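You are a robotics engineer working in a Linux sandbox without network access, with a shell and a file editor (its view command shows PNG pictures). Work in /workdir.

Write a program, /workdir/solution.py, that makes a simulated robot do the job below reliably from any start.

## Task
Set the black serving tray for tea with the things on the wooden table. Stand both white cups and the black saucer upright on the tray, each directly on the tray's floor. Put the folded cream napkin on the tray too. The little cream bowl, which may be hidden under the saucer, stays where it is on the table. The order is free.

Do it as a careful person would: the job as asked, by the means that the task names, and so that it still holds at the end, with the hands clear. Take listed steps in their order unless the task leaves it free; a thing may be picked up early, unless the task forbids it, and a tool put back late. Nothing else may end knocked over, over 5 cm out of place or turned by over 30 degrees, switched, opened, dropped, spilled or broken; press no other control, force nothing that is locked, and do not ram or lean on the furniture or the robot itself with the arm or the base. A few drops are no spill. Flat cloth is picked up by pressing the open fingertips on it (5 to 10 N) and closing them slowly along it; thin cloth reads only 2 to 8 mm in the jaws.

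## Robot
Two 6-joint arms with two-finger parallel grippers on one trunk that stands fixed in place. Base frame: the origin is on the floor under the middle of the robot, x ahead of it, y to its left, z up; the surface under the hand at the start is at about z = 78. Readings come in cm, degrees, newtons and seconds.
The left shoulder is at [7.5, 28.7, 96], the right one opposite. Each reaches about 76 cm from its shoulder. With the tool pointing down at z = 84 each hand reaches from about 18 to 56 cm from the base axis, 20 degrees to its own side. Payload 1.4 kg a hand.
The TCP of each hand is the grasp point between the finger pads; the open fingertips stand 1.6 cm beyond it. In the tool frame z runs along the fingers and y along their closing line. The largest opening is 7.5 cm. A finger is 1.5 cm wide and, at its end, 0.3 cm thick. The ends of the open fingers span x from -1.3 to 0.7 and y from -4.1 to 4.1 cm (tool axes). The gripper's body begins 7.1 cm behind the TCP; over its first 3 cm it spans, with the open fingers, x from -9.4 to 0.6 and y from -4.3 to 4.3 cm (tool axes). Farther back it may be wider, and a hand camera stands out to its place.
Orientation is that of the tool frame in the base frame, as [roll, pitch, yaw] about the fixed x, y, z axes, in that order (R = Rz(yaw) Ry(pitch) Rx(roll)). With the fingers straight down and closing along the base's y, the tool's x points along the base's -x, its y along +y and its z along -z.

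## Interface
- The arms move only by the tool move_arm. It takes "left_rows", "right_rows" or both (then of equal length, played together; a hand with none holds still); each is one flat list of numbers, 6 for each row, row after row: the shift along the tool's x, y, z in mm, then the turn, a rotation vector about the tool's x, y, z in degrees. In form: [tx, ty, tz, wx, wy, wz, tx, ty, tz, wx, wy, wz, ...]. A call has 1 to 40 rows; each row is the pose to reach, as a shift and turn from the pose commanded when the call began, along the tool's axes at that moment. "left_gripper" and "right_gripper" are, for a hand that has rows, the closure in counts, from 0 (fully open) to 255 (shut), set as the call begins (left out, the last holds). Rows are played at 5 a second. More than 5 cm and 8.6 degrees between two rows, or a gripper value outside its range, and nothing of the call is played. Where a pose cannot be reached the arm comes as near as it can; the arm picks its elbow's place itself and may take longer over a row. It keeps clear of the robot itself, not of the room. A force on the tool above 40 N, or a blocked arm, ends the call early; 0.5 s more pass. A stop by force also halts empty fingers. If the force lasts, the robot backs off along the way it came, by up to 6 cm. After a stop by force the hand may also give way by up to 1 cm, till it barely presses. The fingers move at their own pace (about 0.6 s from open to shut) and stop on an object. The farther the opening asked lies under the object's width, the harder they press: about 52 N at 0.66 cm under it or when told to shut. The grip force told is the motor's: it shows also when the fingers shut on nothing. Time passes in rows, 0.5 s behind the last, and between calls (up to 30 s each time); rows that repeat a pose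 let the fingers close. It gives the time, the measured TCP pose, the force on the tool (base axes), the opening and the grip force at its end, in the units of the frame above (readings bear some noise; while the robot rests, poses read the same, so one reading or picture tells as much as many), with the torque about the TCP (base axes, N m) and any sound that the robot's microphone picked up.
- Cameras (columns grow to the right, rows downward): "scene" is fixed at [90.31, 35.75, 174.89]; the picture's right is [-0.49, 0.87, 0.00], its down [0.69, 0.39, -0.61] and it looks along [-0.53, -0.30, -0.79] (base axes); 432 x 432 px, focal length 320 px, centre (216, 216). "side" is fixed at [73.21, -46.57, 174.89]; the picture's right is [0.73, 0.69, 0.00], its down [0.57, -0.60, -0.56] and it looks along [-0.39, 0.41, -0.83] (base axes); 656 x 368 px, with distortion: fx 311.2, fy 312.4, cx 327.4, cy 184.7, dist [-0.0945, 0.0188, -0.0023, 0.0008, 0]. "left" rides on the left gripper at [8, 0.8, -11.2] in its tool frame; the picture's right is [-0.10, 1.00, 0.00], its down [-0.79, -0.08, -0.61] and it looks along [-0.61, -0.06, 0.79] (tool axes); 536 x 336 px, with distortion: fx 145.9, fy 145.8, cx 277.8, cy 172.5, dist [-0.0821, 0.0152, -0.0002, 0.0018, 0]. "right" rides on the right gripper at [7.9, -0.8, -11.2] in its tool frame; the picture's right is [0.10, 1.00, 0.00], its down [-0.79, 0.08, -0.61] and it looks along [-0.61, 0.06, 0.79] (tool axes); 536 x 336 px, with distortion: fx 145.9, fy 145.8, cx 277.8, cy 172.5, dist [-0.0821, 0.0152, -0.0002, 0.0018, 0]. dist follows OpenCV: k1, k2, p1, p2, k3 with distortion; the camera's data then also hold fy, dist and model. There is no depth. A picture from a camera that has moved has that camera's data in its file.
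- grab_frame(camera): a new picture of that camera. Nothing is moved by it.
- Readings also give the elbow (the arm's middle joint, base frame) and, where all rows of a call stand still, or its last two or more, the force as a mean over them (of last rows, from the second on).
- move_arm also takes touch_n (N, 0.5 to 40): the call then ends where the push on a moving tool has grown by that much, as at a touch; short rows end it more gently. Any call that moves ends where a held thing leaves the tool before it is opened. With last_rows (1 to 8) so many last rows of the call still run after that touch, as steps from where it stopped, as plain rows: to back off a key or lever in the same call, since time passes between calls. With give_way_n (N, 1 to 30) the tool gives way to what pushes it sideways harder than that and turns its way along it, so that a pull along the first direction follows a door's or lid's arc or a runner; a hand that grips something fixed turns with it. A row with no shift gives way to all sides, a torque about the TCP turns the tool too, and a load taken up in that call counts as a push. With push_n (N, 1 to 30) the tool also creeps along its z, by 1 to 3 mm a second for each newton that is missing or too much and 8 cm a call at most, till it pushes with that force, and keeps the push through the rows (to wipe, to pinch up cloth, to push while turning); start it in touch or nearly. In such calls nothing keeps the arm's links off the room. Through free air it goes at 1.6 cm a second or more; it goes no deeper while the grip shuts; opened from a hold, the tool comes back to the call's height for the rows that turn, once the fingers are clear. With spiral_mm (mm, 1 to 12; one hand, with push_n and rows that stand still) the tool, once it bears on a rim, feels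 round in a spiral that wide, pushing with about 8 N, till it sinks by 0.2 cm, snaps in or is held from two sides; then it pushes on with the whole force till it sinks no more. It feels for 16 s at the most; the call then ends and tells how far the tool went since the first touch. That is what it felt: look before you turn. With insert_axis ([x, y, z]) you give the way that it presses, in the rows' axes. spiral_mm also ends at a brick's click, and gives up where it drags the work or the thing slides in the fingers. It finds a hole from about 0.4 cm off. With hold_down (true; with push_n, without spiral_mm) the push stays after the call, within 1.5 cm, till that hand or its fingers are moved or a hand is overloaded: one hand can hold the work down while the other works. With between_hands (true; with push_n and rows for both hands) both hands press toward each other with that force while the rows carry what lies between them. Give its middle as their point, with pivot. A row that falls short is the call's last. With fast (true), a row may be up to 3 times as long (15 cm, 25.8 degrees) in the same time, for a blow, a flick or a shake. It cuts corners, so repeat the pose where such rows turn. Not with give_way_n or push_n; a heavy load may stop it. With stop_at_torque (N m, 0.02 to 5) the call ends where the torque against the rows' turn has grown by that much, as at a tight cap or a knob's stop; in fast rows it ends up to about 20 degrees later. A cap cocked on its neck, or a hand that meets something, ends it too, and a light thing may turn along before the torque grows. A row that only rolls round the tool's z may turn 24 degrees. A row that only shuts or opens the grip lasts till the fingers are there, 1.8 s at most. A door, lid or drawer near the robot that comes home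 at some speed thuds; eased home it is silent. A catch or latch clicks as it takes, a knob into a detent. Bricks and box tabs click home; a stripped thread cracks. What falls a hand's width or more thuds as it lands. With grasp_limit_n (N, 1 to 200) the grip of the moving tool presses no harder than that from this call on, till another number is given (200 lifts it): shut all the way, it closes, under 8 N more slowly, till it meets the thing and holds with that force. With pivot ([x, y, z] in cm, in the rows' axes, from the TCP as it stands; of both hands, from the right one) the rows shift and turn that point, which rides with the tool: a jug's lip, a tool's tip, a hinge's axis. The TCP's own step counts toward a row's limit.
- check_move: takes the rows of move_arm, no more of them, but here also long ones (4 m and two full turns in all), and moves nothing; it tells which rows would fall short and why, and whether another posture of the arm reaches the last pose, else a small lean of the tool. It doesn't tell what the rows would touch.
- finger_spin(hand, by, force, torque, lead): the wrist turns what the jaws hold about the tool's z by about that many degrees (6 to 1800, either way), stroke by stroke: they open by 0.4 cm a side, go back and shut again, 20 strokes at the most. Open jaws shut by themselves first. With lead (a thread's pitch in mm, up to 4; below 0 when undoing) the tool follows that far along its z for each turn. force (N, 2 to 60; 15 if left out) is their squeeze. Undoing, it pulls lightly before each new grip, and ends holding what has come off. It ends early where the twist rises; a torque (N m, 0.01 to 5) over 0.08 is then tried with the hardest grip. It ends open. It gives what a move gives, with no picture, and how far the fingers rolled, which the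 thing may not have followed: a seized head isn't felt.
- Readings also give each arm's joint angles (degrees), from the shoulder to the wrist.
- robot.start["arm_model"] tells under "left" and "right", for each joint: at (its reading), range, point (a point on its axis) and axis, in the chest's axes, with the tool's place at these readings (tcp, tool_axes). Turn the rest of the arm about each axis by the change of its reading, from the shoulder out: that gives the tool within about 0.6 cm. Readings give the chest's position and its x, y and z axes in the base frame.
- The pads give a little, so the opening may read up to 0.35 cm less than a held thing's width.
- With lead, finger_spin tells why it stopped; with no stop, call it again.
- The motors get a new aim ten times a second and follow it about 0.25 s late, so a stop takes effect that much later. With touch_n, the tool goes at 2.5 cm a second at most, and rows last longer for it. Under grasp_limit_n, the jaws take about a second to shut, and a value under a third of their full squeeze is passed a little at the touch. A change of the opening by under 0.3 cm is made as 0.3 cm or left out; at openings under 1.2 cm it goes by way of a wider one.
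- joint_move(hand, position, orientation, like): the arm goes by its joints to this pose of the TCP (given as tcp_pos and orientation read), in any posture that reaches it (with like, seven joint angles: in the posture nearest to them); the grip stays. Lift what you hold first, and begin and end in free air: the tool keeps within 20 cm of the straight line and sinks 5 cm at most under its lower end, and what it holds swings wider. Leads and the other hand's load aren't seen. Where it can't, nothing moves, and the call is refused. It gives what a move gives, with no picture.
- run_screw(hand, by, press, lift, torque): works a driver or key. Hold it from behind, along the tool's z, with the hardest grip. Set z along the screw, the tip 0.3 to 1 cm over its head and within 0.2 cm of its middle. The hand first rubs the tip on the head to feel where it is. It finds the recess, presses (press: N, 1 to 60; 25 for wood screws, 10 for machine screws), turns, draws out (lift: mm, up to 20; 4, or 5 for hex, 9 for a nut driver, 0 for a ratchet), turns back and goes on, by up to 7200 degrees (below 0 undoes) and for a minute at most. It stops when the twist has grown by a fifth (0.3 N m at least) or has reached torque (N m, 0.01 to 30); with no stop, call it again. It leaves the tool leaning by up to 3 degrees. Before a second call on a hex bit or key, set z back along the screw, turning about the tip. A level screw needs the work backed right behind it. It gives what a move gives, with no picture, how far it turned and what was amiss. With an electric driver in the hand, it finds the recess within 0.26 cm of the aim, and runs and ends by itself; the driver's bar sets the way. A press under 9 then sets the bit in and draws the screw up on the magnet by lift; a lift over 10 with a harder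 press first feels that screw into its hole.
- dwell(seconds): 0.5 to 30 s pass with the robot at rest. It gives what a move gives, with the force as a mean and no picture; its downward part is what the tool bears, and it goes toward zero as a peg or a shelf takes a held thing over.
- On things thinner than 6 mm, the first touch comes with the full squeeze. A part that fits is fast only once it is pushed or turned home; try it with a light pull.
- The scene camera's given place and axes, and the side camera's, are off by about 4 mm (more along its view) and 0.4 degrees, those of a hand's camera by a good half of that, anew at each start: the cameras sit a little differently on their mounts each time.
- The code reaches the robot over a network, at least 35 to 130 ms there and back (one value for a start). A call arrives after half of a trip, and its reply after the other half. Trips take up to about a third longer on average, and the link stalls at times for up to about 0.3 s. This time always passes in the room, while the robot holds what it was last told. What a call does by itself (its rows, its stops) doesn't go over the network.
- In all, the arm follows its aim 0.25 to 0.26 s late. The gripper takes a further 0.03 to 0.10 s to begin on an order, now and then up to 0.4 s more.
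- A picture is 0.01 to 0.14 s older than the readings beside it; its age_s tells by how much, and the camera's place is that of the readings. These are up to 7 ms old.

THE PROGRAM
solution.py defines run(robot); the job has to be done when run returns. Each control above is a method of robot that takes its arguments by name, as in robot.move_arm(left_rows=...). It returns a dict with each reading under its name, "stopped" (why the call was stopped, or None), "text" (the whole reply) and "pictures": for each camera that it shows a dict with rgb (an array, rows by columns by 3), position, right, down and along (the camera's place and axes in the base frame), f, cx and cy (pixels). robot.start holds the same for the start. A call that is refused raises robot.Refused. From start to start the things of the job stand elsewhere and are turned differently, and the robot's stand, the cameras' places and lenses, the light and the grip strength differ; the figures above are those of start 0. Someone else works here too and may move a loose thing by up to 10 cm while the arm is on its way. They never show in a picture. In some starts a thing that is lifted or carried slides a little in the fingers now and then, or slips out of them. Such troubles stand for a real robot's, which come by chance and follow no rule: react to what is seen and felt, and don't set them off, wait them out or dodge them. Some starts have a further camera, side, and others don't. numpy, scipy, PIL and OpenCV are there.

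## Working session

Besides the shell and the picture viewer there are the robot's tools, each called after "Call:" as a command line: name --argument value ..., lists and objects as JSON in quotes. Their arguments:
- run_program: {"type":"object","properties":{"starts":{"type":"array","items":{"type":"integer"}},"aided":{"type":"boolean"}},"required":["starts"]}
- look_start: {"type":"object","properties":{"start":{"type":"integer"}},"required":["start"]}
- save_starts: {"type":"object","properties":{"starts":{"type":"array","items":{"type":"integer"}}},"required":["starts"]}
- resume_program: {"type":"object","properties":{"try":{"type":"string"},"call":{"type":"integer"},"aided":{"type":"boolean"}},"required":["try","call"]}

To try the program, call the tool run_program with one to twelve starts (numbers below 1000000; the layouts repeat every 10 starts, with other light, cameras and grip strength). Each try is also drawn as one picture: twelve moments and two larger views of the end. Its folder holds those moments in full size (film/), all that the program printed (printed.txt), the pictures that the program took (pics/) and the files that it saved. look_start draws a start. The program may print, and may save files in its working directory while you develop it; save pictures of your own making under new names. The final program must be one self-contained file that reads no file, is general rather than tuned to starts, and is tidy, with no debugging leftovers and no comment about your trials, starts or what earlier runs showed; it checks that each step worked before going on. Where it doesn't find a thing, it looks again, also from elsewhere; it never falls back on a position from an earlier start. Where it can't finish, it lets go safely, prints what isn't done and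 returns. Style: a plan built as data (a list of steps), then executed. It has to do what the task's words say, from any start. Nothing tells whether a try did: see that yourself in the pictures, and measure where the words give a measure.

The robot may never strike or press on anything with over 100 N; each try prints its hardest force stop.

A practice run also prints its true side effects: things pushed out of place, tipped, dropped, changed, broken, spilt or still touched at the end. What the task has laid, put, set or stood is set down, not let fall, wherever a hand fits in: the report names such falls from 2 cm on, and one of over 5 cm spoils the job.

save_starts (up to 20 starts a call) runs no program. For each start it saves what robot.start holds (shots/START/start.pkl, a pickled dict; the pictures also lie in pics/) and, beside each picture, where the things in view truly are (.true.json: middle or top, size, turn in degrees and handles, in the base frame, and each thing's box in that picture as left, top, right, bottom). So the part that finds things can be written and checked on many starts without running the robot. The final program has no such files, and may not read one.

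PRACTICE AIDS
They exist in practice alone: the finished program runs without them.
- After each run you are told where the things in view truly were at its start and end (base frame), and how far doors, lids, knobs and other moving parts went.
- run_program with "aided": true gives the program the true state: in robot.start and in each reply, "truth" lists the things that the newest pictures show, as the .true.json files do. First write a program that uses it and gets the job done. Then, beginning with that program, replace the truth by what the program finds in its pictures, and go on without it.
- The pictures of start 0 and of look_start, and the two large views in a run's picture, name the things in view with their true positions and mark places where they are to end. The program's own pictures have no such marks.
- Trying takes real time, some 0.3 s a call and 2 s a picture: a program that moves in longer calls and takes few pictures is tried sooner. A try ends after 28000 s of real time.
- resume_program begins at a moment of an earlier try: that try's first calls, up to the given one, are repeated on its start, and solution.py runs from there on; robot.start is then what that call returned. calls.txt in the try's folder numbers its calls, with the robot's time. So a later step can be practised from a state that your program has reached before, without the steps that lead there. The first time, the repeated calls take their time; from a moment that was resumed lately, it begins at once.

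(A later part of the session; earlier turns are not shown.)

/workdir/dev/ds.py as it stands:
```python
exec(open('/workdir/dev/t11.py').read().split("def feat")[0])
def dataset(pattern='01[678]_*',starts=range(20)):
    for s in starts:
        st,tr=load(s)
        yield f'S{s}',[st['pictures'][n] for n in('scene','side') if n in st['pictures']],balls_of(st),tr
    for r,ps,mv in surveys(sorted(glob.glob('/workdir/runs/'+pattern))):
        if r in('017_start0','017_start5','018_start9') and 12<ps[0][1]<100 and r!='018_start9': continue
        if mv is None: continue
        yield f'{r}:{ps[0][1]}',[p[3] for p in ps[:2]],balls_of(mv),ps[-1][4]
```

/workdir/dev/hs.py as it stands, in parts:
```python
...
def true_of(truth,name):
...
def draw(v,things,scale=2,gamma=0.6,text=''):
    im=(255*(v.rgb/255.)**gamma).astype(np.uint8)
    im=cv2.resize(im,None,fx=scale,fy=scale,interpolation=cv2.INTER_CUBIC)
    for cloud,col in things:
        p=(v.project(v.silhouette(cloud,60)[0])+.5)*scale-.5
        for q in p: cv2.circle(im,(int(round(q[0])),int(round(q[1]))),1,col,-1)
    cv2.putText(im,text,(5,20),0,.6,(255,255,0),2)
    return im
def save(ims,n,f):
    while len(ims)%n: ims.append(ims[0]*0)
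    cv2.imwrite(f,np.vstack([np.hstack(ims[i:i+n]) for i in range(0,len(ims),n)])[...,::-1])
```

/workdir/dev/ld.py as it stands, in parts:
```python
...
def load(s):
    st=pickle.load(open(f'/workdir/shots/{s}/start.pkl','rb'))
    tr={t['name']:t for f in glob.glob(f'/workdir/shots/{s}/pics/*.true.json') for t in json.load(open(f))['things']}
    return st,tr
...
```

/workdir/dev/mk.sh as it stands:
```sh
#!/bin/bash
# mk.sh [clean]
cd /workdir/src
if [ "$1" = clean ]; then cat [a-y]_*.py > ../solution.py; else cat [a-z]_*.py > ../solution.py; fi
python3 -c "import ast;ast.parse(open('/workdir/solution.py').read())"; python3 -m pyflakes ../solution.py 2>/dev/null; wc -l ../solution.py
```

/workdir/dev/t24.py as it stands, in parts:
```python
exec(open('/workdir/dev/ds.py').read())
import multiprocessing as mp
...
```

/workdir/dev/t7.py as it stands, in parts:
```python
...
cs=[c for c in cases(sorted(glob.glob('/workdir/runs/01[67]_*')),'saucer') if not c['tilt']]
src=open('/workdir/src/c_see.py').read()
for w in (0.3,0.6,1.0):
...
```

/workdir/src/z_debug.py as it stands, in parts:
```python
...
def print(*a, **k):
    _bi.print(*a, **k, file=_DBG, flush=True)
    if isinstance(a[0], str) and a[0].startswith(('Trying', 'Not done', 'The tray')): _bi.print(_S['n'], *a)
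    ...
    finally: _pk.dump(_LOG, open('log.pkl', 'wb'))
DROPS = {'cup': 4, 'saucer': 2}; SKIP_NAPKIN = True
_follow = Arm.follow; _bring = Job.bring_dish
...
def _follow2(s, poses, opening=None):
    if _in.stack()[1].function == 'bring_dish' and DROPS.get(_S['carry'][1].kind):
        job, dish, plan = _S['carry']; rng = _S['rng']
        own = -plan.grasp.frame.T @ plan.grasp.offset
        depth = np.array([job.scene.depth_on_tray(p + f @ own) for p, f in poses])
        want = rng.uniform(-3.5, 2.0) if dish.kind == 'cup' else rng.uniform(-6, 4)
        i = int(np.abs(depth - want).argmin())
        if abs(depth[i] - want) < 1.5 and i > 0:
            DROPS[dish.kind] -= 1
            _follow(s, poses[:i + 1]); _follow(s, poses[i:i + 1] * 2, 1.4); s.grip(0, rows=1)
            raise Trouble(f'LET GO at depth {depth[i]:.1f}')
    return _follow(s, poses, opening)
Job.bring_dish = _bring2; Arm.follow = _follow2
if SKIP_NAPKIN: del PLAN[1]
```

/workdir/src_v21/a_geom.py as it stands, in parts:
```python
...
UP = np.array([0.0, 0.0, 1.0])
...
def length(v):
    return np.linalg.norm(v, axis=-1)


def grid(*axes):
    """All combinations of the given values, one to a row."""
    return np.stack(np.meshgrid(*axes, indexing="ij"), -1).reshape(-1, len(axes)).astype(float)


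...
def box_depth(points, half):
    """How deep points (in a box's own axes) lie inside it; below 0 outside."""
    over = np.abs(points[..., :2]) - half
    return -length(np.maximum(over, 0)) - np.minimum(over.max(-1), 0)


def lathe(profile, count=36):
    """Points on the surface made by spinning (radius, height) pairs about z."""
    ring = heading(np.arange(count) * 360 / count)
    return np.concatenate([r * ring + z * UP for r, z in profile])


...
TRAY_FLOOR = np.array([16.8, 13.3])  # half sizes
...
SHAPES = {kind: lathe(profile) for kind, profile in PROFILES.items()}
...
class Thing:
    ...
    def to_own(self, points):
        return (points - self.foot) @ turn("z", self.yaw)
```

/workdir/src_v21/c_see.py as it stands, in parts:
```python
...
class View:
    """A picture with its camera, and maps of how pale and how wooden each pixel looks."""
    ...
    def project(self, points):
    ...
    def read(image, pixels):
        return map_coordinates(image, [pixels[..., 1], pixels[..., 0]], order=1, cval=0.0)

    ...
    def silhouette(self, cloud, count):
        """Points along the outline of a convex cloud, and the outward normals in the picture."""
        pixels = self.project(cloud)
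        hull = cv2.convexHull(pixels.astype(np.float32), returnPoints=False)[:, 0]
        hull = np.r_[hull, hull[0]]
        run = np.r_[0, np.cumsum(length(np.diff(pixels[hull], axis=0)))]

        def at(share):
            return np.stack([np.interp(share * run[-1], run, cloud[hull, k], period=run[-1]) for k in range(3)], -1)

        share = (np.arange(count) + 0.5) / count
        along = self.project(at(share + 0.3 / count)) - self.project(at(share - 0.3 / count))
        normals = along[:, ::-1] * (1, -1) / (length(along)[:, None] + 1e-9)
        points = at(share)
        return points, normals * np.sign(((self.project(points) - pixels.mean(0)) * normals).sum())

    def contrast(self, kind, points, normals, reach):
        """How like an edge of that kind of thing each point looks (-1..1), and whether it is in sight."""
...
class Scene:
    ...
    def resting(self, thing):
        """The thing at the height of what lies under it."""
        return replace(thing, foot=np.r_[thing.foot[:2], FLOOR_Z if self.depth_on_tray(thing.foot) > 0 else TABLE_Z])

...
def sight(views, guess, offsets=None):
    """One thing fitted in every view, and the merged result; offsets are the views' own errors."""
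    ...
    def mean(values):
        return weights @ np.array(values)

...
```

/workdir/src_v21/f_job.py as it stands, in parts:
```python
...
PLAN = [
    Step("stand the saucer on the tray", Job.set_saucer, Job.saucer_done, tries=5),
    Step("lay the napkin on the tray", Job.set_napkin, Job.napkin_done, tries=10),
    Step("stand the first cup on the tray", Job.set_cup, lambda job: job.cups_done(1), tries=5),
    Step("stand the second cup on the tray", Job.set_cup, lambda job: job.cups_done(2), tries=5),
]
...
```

View /workdir/pics/m1.png

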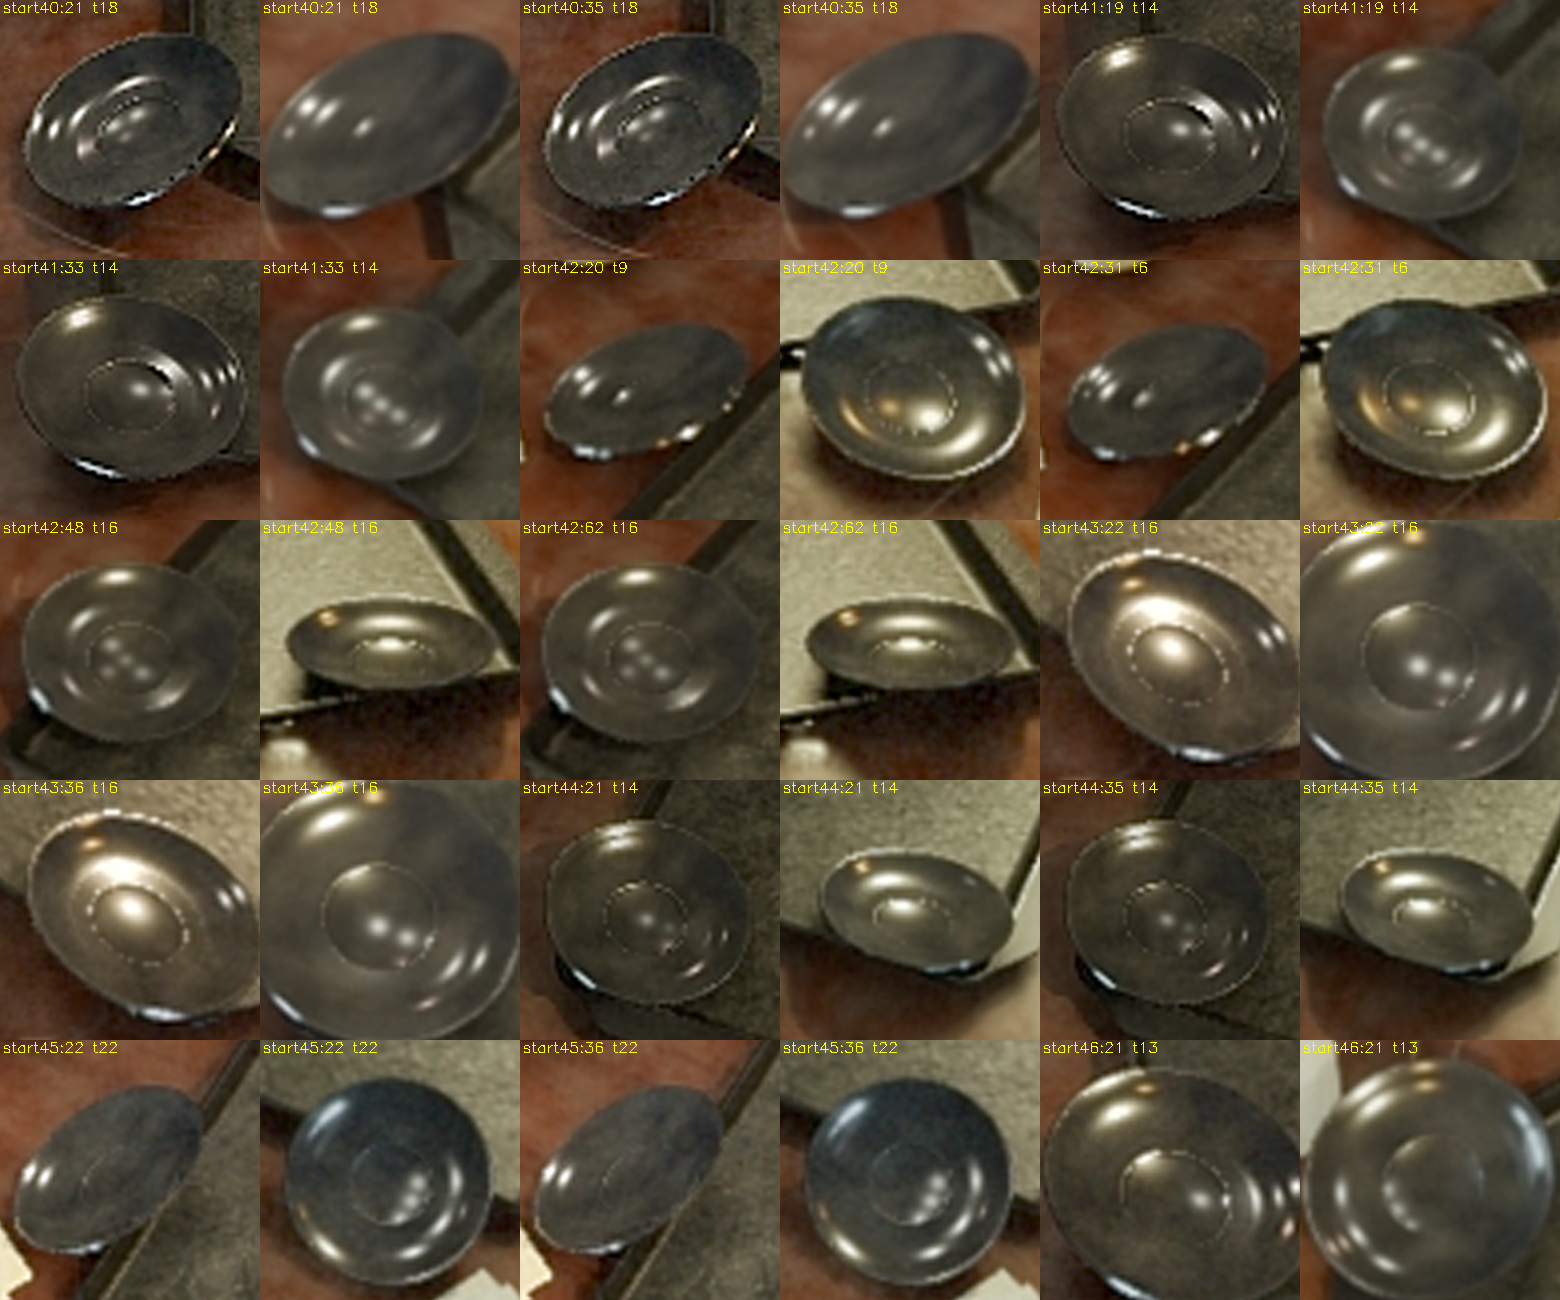

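```bash
cd /workdir; python3 - <<'EOF'
p='src/c_see.py'; s=open(p).read()
s=s.replace("run = np.r_[0, np.cumsum(length(np.diff(pixels[hull], axis=0)))]","run = np.r_[0, np.cumsum(length(np.diff(pixels[hull], axis=0)) + 1e-6)]")
open(p,'w').write(s)
p='src/z_debug.py'; s=open(p).read()
s=s.replace("DROPS = {'cup': 4, 'saucer': 2}; SKIP_NAPKIN = True","DROPS = {'cup': 4, 'saucer': 0}; SKIP = (0, 1)")
s=s.replace("if SKIP_NAPKIN: del PLAN[1]","PLAN[:] = [p for i, p in enumerate(PLAN) if i not in SKIP]")
s=s.replace("rng.uniform(-3.5, 2.0)","rng.uniform(-3.0, 2.0)")
open(p,'w').write(s)
EOF
dev/mk.sh
```

```text
1529 ../solution.py
```

Call:
run_program --starts '[50,51,52,53,54,55,56,58]' --aided true

```text
start 50: the program ran to its end; ended at 139 s after 63 calls; force stops 0; side effects: none; picture: runs/023_start50/film.png
truly, at the start (base frame, cm): saucer middle [53.0, -30.0, 82.1], turned -90.0 degrees; tray top [44.5, 11.0, 78.3], turned -11.0 degrees; small cup middle [42.1, 47.3, 81.1], turned 54.0 degrees; large cup middle [32.7, -29.5, 81.4], turned 135.0 degrees; napkin middle [72.9, -23.9, 78.2], its own corners [[71.5, -12.8, 78.1], [72.8, -13.4, 78.4], [71.4, -13.3, 78.2], [73.6, -12.9, 78.2]], 27% lying open; serving tray middle [44.5, 11.0, 79.2], turned -11.0 degrees; tasting bowl middle [53.0, -30.0, 79.5], turned -90.0 degrees
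truly, at the end (base frame, cm): saucer middle [53.0, -30.0, 82.1], turned -90.0 degrees; tray top [44.5, 11.0, 78.3], turned -11.0 degrees; small cup middle [38.4, 19.2, 81.4], turned 18.0 degrees; large cup middle [50.3, -2.2, 81.7], turned -135.0 degrees; napkin middle [72.9, -23.9, 78.2], its own corners [[71.5, -12.8, 78.1], [72.8, -13.4, 78.4], [71.4, -13.3, 78.2], [73.6, -12.9, 78.2]], 27% lying open; teaspoon middle [21.5, 71.5, 86.7], turned -4.0 degrees; teaspoon middle [22.0, 76.2, 86.7], turned 3.0 degrees; tasting bowl middle [53.0, -30.0, 79.5], turned -90.0 degrees; sugar bowl lid middle [54.5, 73.5, 93.6], turned -90.0 degrees
8 Trying to stand the first cup on the tray: the hand does not see the cup where it was.
24 Trying to stand the first cup on the tray: LET GO at depth 0.8.
57 Trying to stand the second cup on the tray: LET GO at depth 1.9.
63 The tray is set.

start 51: the program ran to its end; ended at 260 s after 104 calls; force stops 0; side effects: large cup tipped; small cup tipped; large cup was let fall 4 cm into its place; picture: runs/023_start51/film.png
truly, at the start (base frame, cm): saucer middle [48.0, -40.0, 82.1], turned -90.0 degrees; tray top [37.9, -3.9, 78.3], turned -88.0 degrees; small cup middle [44.5, 30.2, 81.1], turned 136.0 degrees; large cup middle [28.0, -46.1, 81.4], turned 123.0 degrees; napkin middle [67.9, -33.9, 78.2], its own corners [[66.5, -22.7, 78.1], [67.8, -23.4, 78.4], [66.4, -23.3, 78.2], [68.6, -22.9, 78.2]], 27% lying open; serving tray middle [37.9, -3.9, 79.2], turned -88.0 degrees; tasting bowl middle [48.0, -40.0, 79.5], turned -90.0 degrees
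truly, at the end (base frame, cm): saucer middle [48.0, -40.0, 82.1], turned -90.0 degrees; tray top [37.9, -3.8, 78.3], turned -88.0 degrees; small cup middle [36.8, 11.9, 81.6], turned 158.0 degrees; large cup middle [31.5, -16.6, 81.6], turned 88.0 degrees; napkin middle [67.9, -33.9, 78.2], its own corners [[66.5, -22.7, 78.1], [67.8, -23.4, 78.4], [66.4, -23.3, 78.2], [68.6, -22.9, 78.2]], 27% lying open; teaspoon middle [16.5, 61.5, 86.7], turned -4.0 degrees; teaspoon middle [17.0, 66.2, 86.7], turned 3.0 degrees; tasting bowl middle [48.0, -40.0, 79.5], turned -90.0 degrees; sugar bowl lid middle [49.5, 63.5, 93.6], turned -90.0 degrees; sugar bowl middle [49.5, 63.5, 89.2], turned -90.0 degrees; tea box middle [17.0, 79.0, 125.9], turned -1.0 degrees
7 Trying to stand the first cup on the tray: the hand does not see the cup where it was.
22 Trying to stand the first cup on the tray: LET GO at depth 0.3.
32 Trying to stand the first cup on the tray: the hand does not see the cup where it was.
44 Trying to stand the second cup on the tray: the right arm stopped: stopped in row 7 (right hand): the held thing left the tool; the commanded pose is now the measured one.
61 Trying to stand the first cup on the tray: LET GO at depth 0.2.
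70 Trying to stand the second cup on the tray: the hand does not see the cup where it was.
83 Trying to stand the second cup on the tray: the cup is not in the fingers.
92 Trying to stand the second cup on the tray: the hand does not see the cup where it was.
100 Trying to stand the second cup on the tray: the hand does not see the cup where it was.
104 Not done: stand the second cup on the tray.

start 52: the program ran to its end; ended at 206 s after 83 calls; force stops 0; side effects: large cup was let fall 3 cm into its place; picture: runs/023_start52/film.png
truly, at the start (base frame, cm): saucer middle [48.0, -40.0, 82.1], turned -90.0 degrees; tray top [47.1, -0.5, 78.3], turned 14.0 degrees; small cup middle [48.3, 26.9, 81.1], turned 13.0 degrees; large cup middle [32.7, -42.9, 81.4], turned 74.0 degrees; napkin middle [67.9, -33.9, 78.2], its own corners [[66.5, -22.8, 78.1], [67.8, -23.4, 78.4], [66.4, -23.3, 78.2], [68.6, -22.9, 78.2]], 27% lying open; serving tray middle [47.1, -0.5, 79.2], turned 14.0 degrees; tasting bowl middle [48.0, -40.0, 79.5], turned -90.0 degrees
truly, at the end (base frame, cm): saucer middle [48.0, -40.0, 82.1], turned -90.0 degrees; tray top [47.4, -1.1, 78.3], turned 13.0 degrees; small cup middle [55.7, 8.6, 81.4], turned 55.0 degrees; large cup middle [40.2, -11.8, 81.7], turned 73.0 degrees; napkin middle [67.9, -33.9, 78.2], its own corners [[66.5, -22.8, 78.1], [67.8, -23.4, 78.4], [66.4, -23.3, 78.2], [68.6, -22.9, 78.2]], 27% lying open; teaspoon middle [16.5, 61.5, 86.7], turned -4.0 degrees; teaspoon middle [17.0, 66.2, 86.7], turned 3.0 degrees; sugar bowl lid middle [49.5, 63.5, 93.6], turned -90.0 degrees; sugar bowl middle [49.5, 63.5, 89.2], turned -90.0 degrees
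14 Trying to stand the first cup on the tray: LET GO at depth 1.9.
33 Trying to stand the second cup on the tray: LET GO at depth -1.1.
51 Trying to stand the second cup on the tray: LET GO at depth -2.3.
61 Trying to stand the second cup on the tray: the hand does not see the cup where it was.
83 The tray is set.

start 53: the program ran to its end; ended at 86 s after 37 calls; force stops 0; side effects: large cup tipped; small cup tipped; picture: runs/023_start53/film.png
truly, at the start (base frame, cm): saucer middle [53.0, -40.0, 82.1], turned -90.0 degrees; tray top [50.5, -3.7, 78.3], turned 1.0 degrees; small cup middle [43.0, 26.1, 81.1], turned -143.0 degrees; large cup middle [28.3, -32.3, 81.4], turned 7.0 degrees; napkin middle [72.9, -33.9, 78.2], its own corners [[71.5, -22.8, 78.1], [72.8, -23.4, 78.4], [71.4, -23.3, 78.2], [73.6, -22.9, 78.2]], 27% lying open; serving tray middle [50.5, -3.7, 79.2], turned 1.0 degrees; tasting bowl middle [53.0, -40.0, 79.5], turned -90.0 degrees
truly, at the end (base frame, cm): saucer middle [53.0, -40.0, 82.1], turned -90.0 degrees; tray top [50.5, -3.7, 78.3], turned 1.0 degrees; small cup middle [54.2, 8.1, 81.5], turned 161.0 degrees; large cup middle [46.8, -14.3, 81.6], turned 46.0 degrees; napkin middle [72.9, -33.9, 78.2], its own corners [[71.5, -22.8, 78.1], [72.8, -23.4, 78.4], [71.4, -23.3, 78.2], [73.6, -22.9, 78.2]], 27% lying open; teaspoon middle [21.5, 61.5, 86.7], turned -4.0 degrees; teaspoon middle [22.0, 66.2, 86.7], turned 3.0 degrees; tasting bowl middle [53.0, -40.0, 79.5], turned -90.0 degrees; sugar bowl lid middle [54.5, 63.5, 93.6], turned -90.0 degrees; sugar bowl middle [54.5, 63.5, 89.2], turned -90.0 degrees; tea box middle [22.0, 79.0, 125.9], turned -1.0 degrees
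15 Trying to stand the first cup on the tray: LET GO at depth -0.7.
31 Trying to stand the second cup on the tray: LET GO at depth -0.5.
37 The tray is set.

start 54: the program ran to its end; ended at 314 s after 114 calls; force stops 0; side effects: large cup tipped; picture: runs/023_start54/film.png
truly, at the start (base frame, cm): saucer middle [53.0, -35.0, 82.1], turned -90.0 degrees; tray top [40.4, 6.2, 78.3], turned 175.0 degrees; small cup middle [58.3, 33.3, 81.1], turned -147.0 degrees; large cup middle [32.7, -26.4, 81.4], turned -37.0 degrees; napkin middle [72.9, -28.9, 78.2], its own corners [[71.5, -17.8, 78.1], [72.8, -18.4, 78.4], [71.4, -18.3, 78.2], [73.6, -17.9, 78.2]], 27% lying open; serving tray middle [40.4, 6.2, 79.2], turned 175.0 degrees; tasting bowl middle [53.0, -35.0, 79.5], turned -90.0 degrees
truly, at the end (base frame, cm): saucer middle [53.0, -35.0, 82.1], turned -90.0 degrees; tray top [40.4, 6.2, 78.3], turned 175.0 degrees; small cup middle [58.3, 33.3, 81.1], turned -147.0 degrees; large cup middle [41.1, -5.4, 81.6], turned -22.0 degrees; napkin middle [72.9, -28.9, 78.2], its own corners [[71.5, -17.8, 78.1], [72.8, -18.4, 78.4], [71.4, -18.3, 78.2], [73.6, -17.9, 78.2]], 27% lying open; teaspoon middle [21.5, 66.5, 86.7], turned -4.0 degrees; teaspoon middle [22.0, 71.2, 86.7], turned 3.0 degrees; tasting bowl middle [53.0, -35.0, 79.5], turned -90.0 degrees; sugar bowl lid middle [54.5, 68.5, 93.6], turned -90.0 degrees; sugar bowl middle [54.5, 68.5, 89.2], turned -90.0 degrees
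14 Trying to stand the first cup on the tray: LET GO at depth -1.9.
34 Trying to stand the second cup on the tray: a cup is not to be seen.
50 Trying to stand the second cup on the tray: a cup is not to be seen.
66 Trying to stand the second cup on the tray: a cup is not to be seen.
82 Trying to stand the second cup on the tray: a cup is not to be seen.
98 Trying to stand the second cup on the tray: a cup is not to be seen.
114 Not done: stand the second cup on the tray.

start 55: the program ran to its end; ended at 214 s after 92 calls; force stops 0; side effects: large cup was let fall 5 cm into its place; picture: runs/023_start55/film.png
truly, at the start (base frame, cm): saucer middle [53.0, -40.0, 82.1], turned -90.0 degrees; tray top [52.8, -5.1, 78.3], turned -174.0 degrees; small cup middle [52.3, 26.6, 81.1], turned 104.0 degrees; large cup middle [33.0, -31.4, 81.4], turned -108.0 degrees; napkin middle [72.9, -33.9, 78.2], its own corners [[71.5, -22.8, 78.1], [72.8, -23.4, 78.4], [71.4, -23.3, 78.2], [73.6, -22.9, 78.2]], 27% lying open; serving tray middle [52.8, -5.1, 79.2], turned -174.0 degrees; tasting bowl middle [53.0, -40.0, 79.5], turned -90.0 degrees
truly, at the end (base frame, cm): saucer middle [53.0, -40.0, 82.1], turned -90.0 degrees; tray top [52.8, -4.9, 78.3], turned -173.0 degrees; small cup middle [63.1, 4.6, 81.4], turned 47.0 degrees; large cup middle [39.0, -18.4, 81.8], turned -114.0 degrees; napkin middle [72.9, -33.9, 78.2], its own corners [[71.5, -22.8, 78.1], [72.8, -23.4, 78.4], [71.4, -23.3, 78.2], [73.6, -22.9, 78.2]], 27% lying open; teaspoon middle [21.5, 61.5, 86.7], turned -4.0 degrees; teaspoon middle [22.0, 66.2, 86.7], turned 3.0 degrees; tasting bowl middle [53.0, -40.0, 79.5], turned -90.0 degrees; sugar bowl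 lid middle [54.5, 63.5, 93.6], turned -90.0 degrees; sugar bowl middle [54.5, 63.5, 89.2], turned -90.0 degrees
16 Trying to stand the first cup on the tray: LET GO at depth 1.5.
54 Trying to stand the second cup on the tray: LET GO at depth -0.9.
62 Trying to stand the second cup on the tray: the hand does not see the cup where it was.
67 Trying to stand the second cup on the tray: the hand does not see the cup where it was.
72 Trying to stand the second cup on the tray: the hand does not see the cup where it was.
86 Trying to stand the second cup on the tray: LET GO at depth 0.5.
92 Not done: stand the second cup on the tray.

start 56: the program ran to its end; ended at 160 s after 71 calls; force stops 0; side effects: none; picture: runs/023_start56/film.png
truly, at the start (base frame, cm): saucer middle [53.0, -35.0, 82.1], turned -90.0 degrees; tray top [56.3, 3.6, 78.3], turned 176.0 degrees; small cup middle [38.8, 31.5, 81.1], turned -83.0 degrees; large cup middle [32.9, -28.6, 81.4], turned 158.0 degrees; napkin middle [72.9, -28.9, 78.2], its own corners [[71.5, -17.8, 78.1], [72.8, -18.4, 78.4], [71.4, -18.3, 78.2], [73.6, -17.9, 78.2]], 27% lying open; serving tray middle [56.3, 3.6, 79.2], turned 176.0 degrees; tasting bowl middle [53.0, -35.0, 79.5], turned -90.0 degrees
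truly, at the end (base frame, cm): saucer middle [53.0, -35.0, 82.1], turned -90.0 degrees; tray top [56.3, 3.6, 78.3], turned 176.0 degrees; small cup middle [56.0, 1.7, 81.4], turned 13.0 degrees; large cup middle [61.7, -8.8, 81.8], turned -80.0 degrees; napkin middle [72.9, -28.9, 78.2], its own corners [[71.5, -17.8, 78.1], [72.8, -18.4, 78.4], [71.4, -18.3, 78.2], [73.6, -17.9, 78.2]], 27% lying open; teaspoon middle [21.5, 66.5, 86.7], turned -4.0 degrees; teaspoon middle [22.0, 71.2, 86.7], turned 3.0 degrees; tasting bowl middle [53.0, -35.0, 79.5], turned -90.0 degrees
12 Trying to stand the first cup on the tray: the right arm stopped: stopped in row 6 (right hand): the held thing left the tool; the commanded pose is now the measured one.
27 Trying to stand the first cup on the tray: LET GO at depth 1.1.
45 Trying to stand the second cup on the tray: LET GO at depth 1.5.
71 The tray is set.

start 58: the program ran to its end; ended at 201 s after 83 calls; force stops 0; side effects: large cup tipped; picture: runs/023_start58/film.png
truly, at the start (base frame, cm): saucer middle [53.0, -40.0, 82.1], turned -90.0 degrees; tray top [58.2, -3.8, 78.3], turned -9.0 degrees; small cup middle [43.3, 36.6, 81.1], turned -170.0 degrees; large cup middle [36.5, -38.0, 81.4], turned 60.0 degrees; napkin middle [72.9, -33.9, 78.2], its own corners [[71.5, -22.8, 78.1], [72.8, -23.4, 78.4], [71.4, -23.3, 78.2], [73.6, -22.9, 78.2]], 27% lying open; serving tray middle [58.2, -3.8, 79.2], turned -9.0 degrees; tasting bowl middle [53.0, -40.0, 79.5], turned -90.0 degrees
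truly, at the end (base frame, cm): saucer middle [53.0, -40.0, 82.1], turned -90.0 degrees; tray top [58.2, -3.6, 78.3], turned -9.0 degrees; small cup middle [50.5, 5.3, 81.4], turned 89.0 degrees; large cup middle [68.2, -23.5, 82.0], turned 22.0 degrees; napkin middle [72.9, -33.9, 78.2], its own corners [[71.5, -22.8, 78.1], [72.8, -23.4, 78.4], [71.4, -23.3, 78.2], [73.6, -22.9, 78.2]], 27% lying open; teaspoon middle [21.5, 61.5, 86.7], turned -4.0 degrees; teaspoon middle [22.0, 66.2, 86.7], turned 3.0 degrees; tasting bowl middle [53.0, -40.0, 79.5], turned -90.0 degrees; sugar bowl lid middle [54.5, 63.5, 93.6], turned -90.0 degrees; sugar bowl middle [54.5, 63.5, 89.2], turned -90.0 degrees; tea box middle [22.0, 79.0, 125.9], turned -1.0 degrees
14 Trying to stand the first cup on the tray: LET GO at depth 1.6.
50 Trying to stand the second cup on the tray: LET GO at depth -2.6.
58 Trying to stand the second cup on the tray: the hand does not see the cup where it was.
64 Trying to stand the second cup on the tray: the hand does not see the cup where it was.
72 Trying to stand the second cup on the tray: the hand does not see the cup where it was.
79 Trying to stand the second cup on the tray: the hand does not see the cup where it was.
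83 Not done: stand the second cup on the tray.
```

```bash
cd /workdir; export OMP_NUM_THREADS=1 OPENBLAS_NUM_THREADS=1; cat > dev/t31.py <<'EOF'
exec(open('/workdir/dev/ds.py').read())
ims=[]; seen=set(); keep=[]
for pat in sys.argv[1:]:
  for name,pics,balls,tr in dataset(pat,[]):
    for n in ('saucer','large cup','small cup'):
        t=true_of(tr,n); key=(name.split(':')[0],n,tuple(np.round(np.array(tr[n]['centre'])/1.5)))
        if t[2]>3 and key not in seen:
            seen.add(key); keep.append((name,n,pics,balls,tr))
            if n=='saucer': continue
            T=true_of(tr,'serving tray'); tray=Thing('tray',T[0],T[1])
            print(name,n,'tilt',t[2],tr[n]['centre'],'handle',np.array(tr[n]['handles'][0])-tr[n]['centre'],'depth %.1f'%box_depth(tray.to_own(np.array(tr[n]['centre'])),TRAY_FLOOR))
            for p in pics[:2]:
                v=View(p); im=draw(v,[],scale=4,gamma=1)
                m=(v.project(np.array(tr[n]['centre']))*4).astype(int)+300
                im=np.pad(im,((300,300),(300,300),(0,0)))[m[1]-100:m[1]+100,m[0]-100:m[0]+100].copy()
                cv2.putText(im,name[9:]+' t%d'%t[2],(2,12),0,.5,(255,255,0),1); ims.append(im)
pickle.dump(keep,open('/tmp/fallen.pkl','wb'))
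save(ims[:40],8,'/workdir/pics/m1.png')
EOF
python3 dev/t31.py 021_start23 '022_*' '023_*'
```

```text
021_start23:105 large cup tilt 32 [40.3, -11.6, 81.7] handle [-5.1  1.3 -2.3] depth 5.5
022_start47:36 small cup tilt 44 [36.1, 5.8, 81.3] handle [-3.3 -3.8 -2. ] depth 6.1
023_start51:27 small cup tilt 60 [40.7, 11.5, 81.3] handle [-4.9  0.9 -2.2] depth 1.6
023_start51:65 large cup tilt 51 [31.5, -16.6, 81.6] handle [ 0.8  5.1 -2.3] depth 4.2
023_start51:87 small cup tilt 60 [36.8, 11.9, 81.6] handle [-5.1  1.3 -1. ] depth 1.1
023_start52:38 small cup tilt 48 [54.6, 20.7, 81.0] handle [ 3.9  3.2 -2.1] depth -5.6
023_start52:57 small cup tilt 31 [55.7, 20.8, 81.1] handle [ 2.7  4.2 -2.1] depth -6.1
023_start53:20 small cup tilt 60 [54.2, 8.1, 81.5] handle [-5.2  1.  -1.2] depth 1.6
023_start53:36 large cup tilt 46 [46.8, -14.3, 81.6] handle [ 3.3  4.1 -2.3] depth 2.8
023_start54:19 large cup tilt 46 [41.1, -5.4, 81.6] handle [ 5.  -1.5 -2.3] depth 1.8
023_start58:55 large cup tilt 55 [68.2, -23.5, 82.0] handle [5.5 1.4 0.5] depth -4.6
```

View /workdir/pics/m1.png

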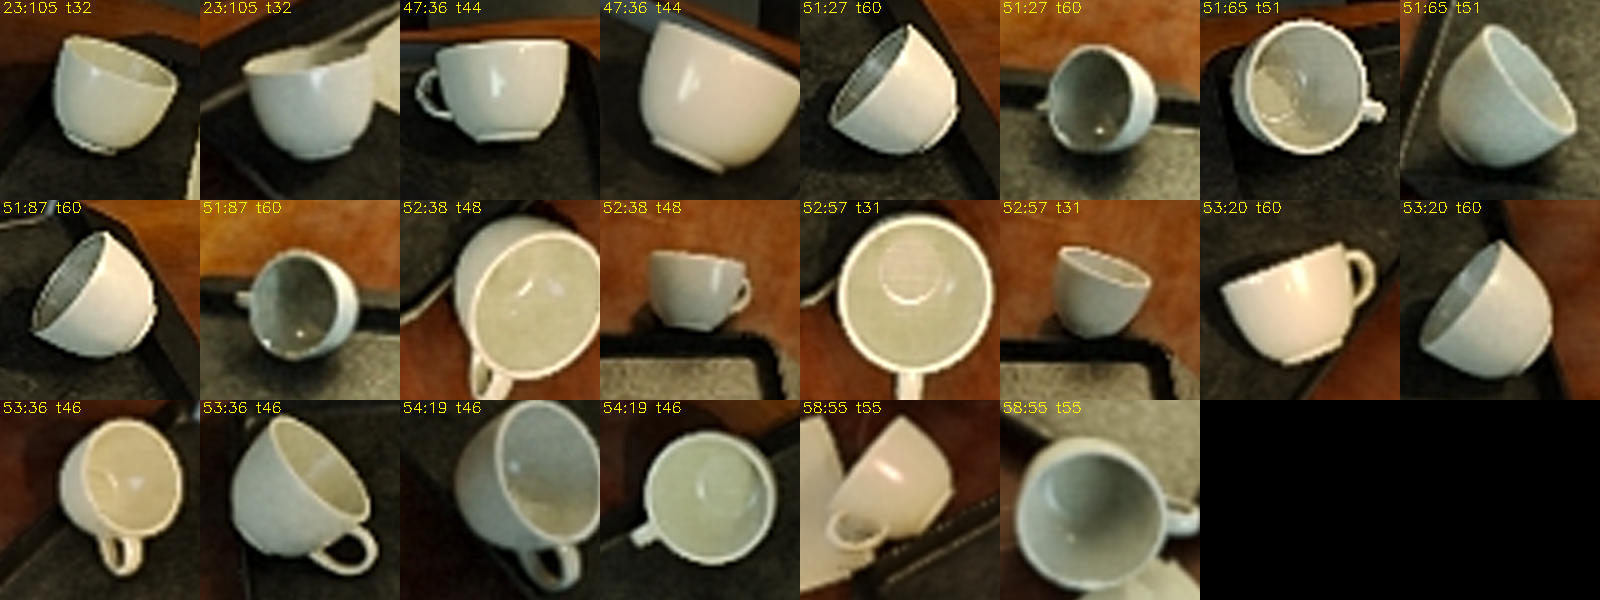

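```bash
cd /workdir; export OMP_NUM_THREADS=1 OPENBLAS_NUM_THREADS=1; cat > dev/lean.py <<'EOF'
def tipped(vectors):
    """Rotations that tip the upright by these (x, y) angles."""
    return Rotation.from_rotvec(np.radians(np.cross(UP, np.pad(vectors, ((0, 0), (0, 1)))))).as_matrix()
def rim_score(view, feet, lean, reach):
    middle=feet.mean(0)
    points,normals=view.silhouette(lathe([(4.42,6.55)])@lean.T+middle,40)
    px=view.project(points-middle+feet[:,None])
    on,within,beyond=(view.read(view.light,px+k*reach*normals) for k in (0,-1,1))
    ridge=on-(W_IN*within+(1-W_IN)*beyond)
    return (view.read(view.open,px)*ridge/(np.abs(ridge)+K)).mean(1)
W_IN=0.5;K=1;WR=0.6
def lean_scores(views, offsets, feet, lean, reach):
    out=[]
    for view,o in zip(views,offsets):
        middle=feet.mean(0)
        points,normals=view.silhouette(SHAPES['cup']@lean.T+middle+o,56)
        values,seen=view.contrast('cup',points-middle+feet[:,None],normals,reach)
        out.append(values.sum(1)/np.maximum(seen.sum(1),30)+WR*rim_score(view,feet+o,lean,1.6))
    return np.mean(out,0)
def find_lean(views, offsets, cup):
    def search(middle, leans, span, step, reach):
        s=np.arange(-span,span+.01,step); res=[]
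        for vec,lean in zip(leans,tipped(leans)):
            feet=middle+grid(s,s,[0])-lean@(4*UP)*(1,1,0)-(SHAPES['cup']@lean[2]).min()*UP
            sc=lean_scores(views,offsets,feet,lean,reach)
            res.append((sc.max(),vec,middle+grid(s,s,[0])[sc.argmax()],feet[sc.argmax()],lean))
        return sorted(res,key=lambda r:-r[0])
    coarse=grid(np.arange(-60,61,15),np.arange(-60,61,15)); coarse=coarse[(length(coarse)>20)&(length(coarse)<68)]
    up=search(search(cup.foot,np.zeros((1,2)),2,0.4,1.5)[0][2],grid([-5,0,5],[-5,0,5]),0.5,0.25,1.2)[0]
    top=search(cup.foot,coarse,2,0.4,1.5)[:3]
    fine=[search(t[2],t[1]+grid([-5,0,5],[-5,0,5]),0.5,0.25,1.2)[0] for t in top]
    return up,max(fine,key=lambda r:r[0])
EOF
cat > dev/t32.py <<'EOF'
exec(open('/workdir/dev/ds.py').read()); exec(open('/workdir/dev/lean.py').read())
import multiprocessing as mp
def prep(a):
    name,n,pics,balls,tr=a
    views=[View(p,balls) for p in pics[:2]]
    T=true_of(tr,'serving tray'); tray=sight(views,Thing('tray',np.r_[T[0][:2],78],T[1]))
    offs=np.array([f.thing.foot-np.r_[T[0][:2],78] for f in tray.fits])
    sc=Scene(Thing('tray',np.r_[T[0][:2],78],T[1]),offs)
    cup=sc.resting(Thing('cup',true_of(tr,n)[0]))
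    return name,n,[dict(p) for p in pics[:2]],balls,offs,cup,tr[n]['tilt'],np.array(tr[n]['centre'])
if __name__=='__main__':
    F=[a for a in pickle.load(open('/tmp/fallen.pkl','rb')) if a[1]!='saucer']
    seen=set()
    for name,pics,balls,tr in list(dataset('021_*',range(10)))+list(dataset('020_*',[])):
        for n in ('large cup','small cup'):
            key=(name.split(':')[0],n,tuple(np.round(np.array(tr[n]['centre'])/3)))
            if tr[n]['tilt']==0 and key not in seen: seen.add(key); F.append((name,n,pics,balls,tr))
    with mp.Pool(2) as p: pickle.dump(p.map(prep,F),open('/tmp/cups.pkl','wb'))
    print(len(F))
EOF
cat > dev/t33.py <<'EOF'
exec(open('/workdir/dev/hs.py').read()); exec(open('/workdir/dev/lean.py').read())
import multiprocessing as mp
exec(' '.join(sys.argv[1:]))
def job(a):
    name,n,pics,balls,offs,cup,tilt,c=a; views=[View(p,balls) for p in pics]; out=[]
    for k in (2,1):
        s=sight(views[:k],cup,offs[:k]); t=time.time()
        up,ln=find_lean(views[:k],offs[:k],s.thing); out.append((s.quality,up,ln,time.time()-t))
    return out
if __name__=='__main__':
    D=pickle.load(open('/tmp/cups.pkl','rb'))
    with mp.Pool(2) as p: R=p.map(job,D)
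    ims=[]
    for a,r in zip(D,R):
        if a[6]:
            print(a[0][4:],'tilt',a[6],*['| q%.2f up %.2f lean %.2f %s %.0f'%(q,up[0],ln[0],ln[1],length(ln[1])) for q,up,ln,t in r])
            for p,o in zip(a[2],a[4]):
                v=View(p); ln=r[0][2]; im=draw(v,[(SHAPES['cup']@ln[4].T+ln[3]+o,(255,0,0)),(lathe([(4.42,6.55)])@ln[4].T+ln[3]+o,(0,0,255))],scale=4,gamma=1)
                m=(v.project(a[7])*4).astype(int)+300
                ims.append(np.pad(im,((300,300),(300,300),(0,0)))[m[1]-100:m[1]+100,m[0]-100:m[0]+100].copy())
    save(ims,8,'/workdir/pics/m1.png')
    for k in (0,1):
        d=np.array([r[k][2][0]-r[k][1][0] for a,r in zip(D,R) if not a[6]]); print('upright',len(d),np.sort(d)[-8:],'t%.1f'%R[0][k][3])
EOF
python3 dev/t32.py; python3 dev/t33.py
```

```text
123
start23:105 tilt 32 | q0.71 up 0.69 lean 0.89 [-30.  10.] 32 | q0.74 up 0.82 lean 1.01 [-60.   0.] 60
start47:36 tilt 44 | q0.53 up 0.43 lean 1.03 [-40.   0.] 40 | q0.53 up 0.53 lean 1.06 [-40.   0.] 40
start51:27 tilt 60 | q0.67 up 0.53 lean 1.04 [-35. -50.] 61 | q0.63 up 0.52 lean 1.05 [-35. -50.] 61
start51:65 tilt 51 | q0.73 up 0.61 lean 0.94 [45. 20.] 49 | q0.78 up 0.85 lean 1.06 [45. 15.] 47
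start51:87 tilt 60 | q0.70 up 0.56 lean 1.03 [-30. -50.] 58 | q0.65 up 0.58 lean 1.11 [-30. -50.] 58
start52:38 tilt 48 | q0.73 up 0.73 lean 0.87 [ 0. 35.] 35 | q0.79 up 1.00 lean 1.04 [ 0. 50.] 50
start52:57 tilt 31 | q0.78 up 0.87 lean 0.97 [10. 30.] 32 | q0.83 up 1.16 lean 1.15 [20. 20.] 28
start53:20 tilt 60 | q0.59 up 0.50 lean 1.05 [-30. -50.] 58 | q0.58 up 0.61 lean 1.14 [-30. -50.] 58
start53:36 tilt 46 | q0.70 up 0.51 lean 0.91 [-5. 40.] 40 | q0.75 up 0.75 lean 0.89 [25. 25.] 35
start54:19 tilt 46 | q0.77 up 0.74 lean 0.90 [30. 15.] 34 | q0.69 up 0.61 lean 0.89 [35. 20.] 40
start58:55 tilt 55 | q0.61 up 0.48 lean 0.68 [ 20. -35.] 40 | q0.62 up 0.48 lean 0.84 [ 20. -45.] 49
upright 112 [0.02 0.03 0.05 0.06 0.07 0.07 0.12 0.13] t0.5
upright 112 [0.02 0.02 0.03 0.03 0.03 0.03 0.05 0.06] t0.2
```

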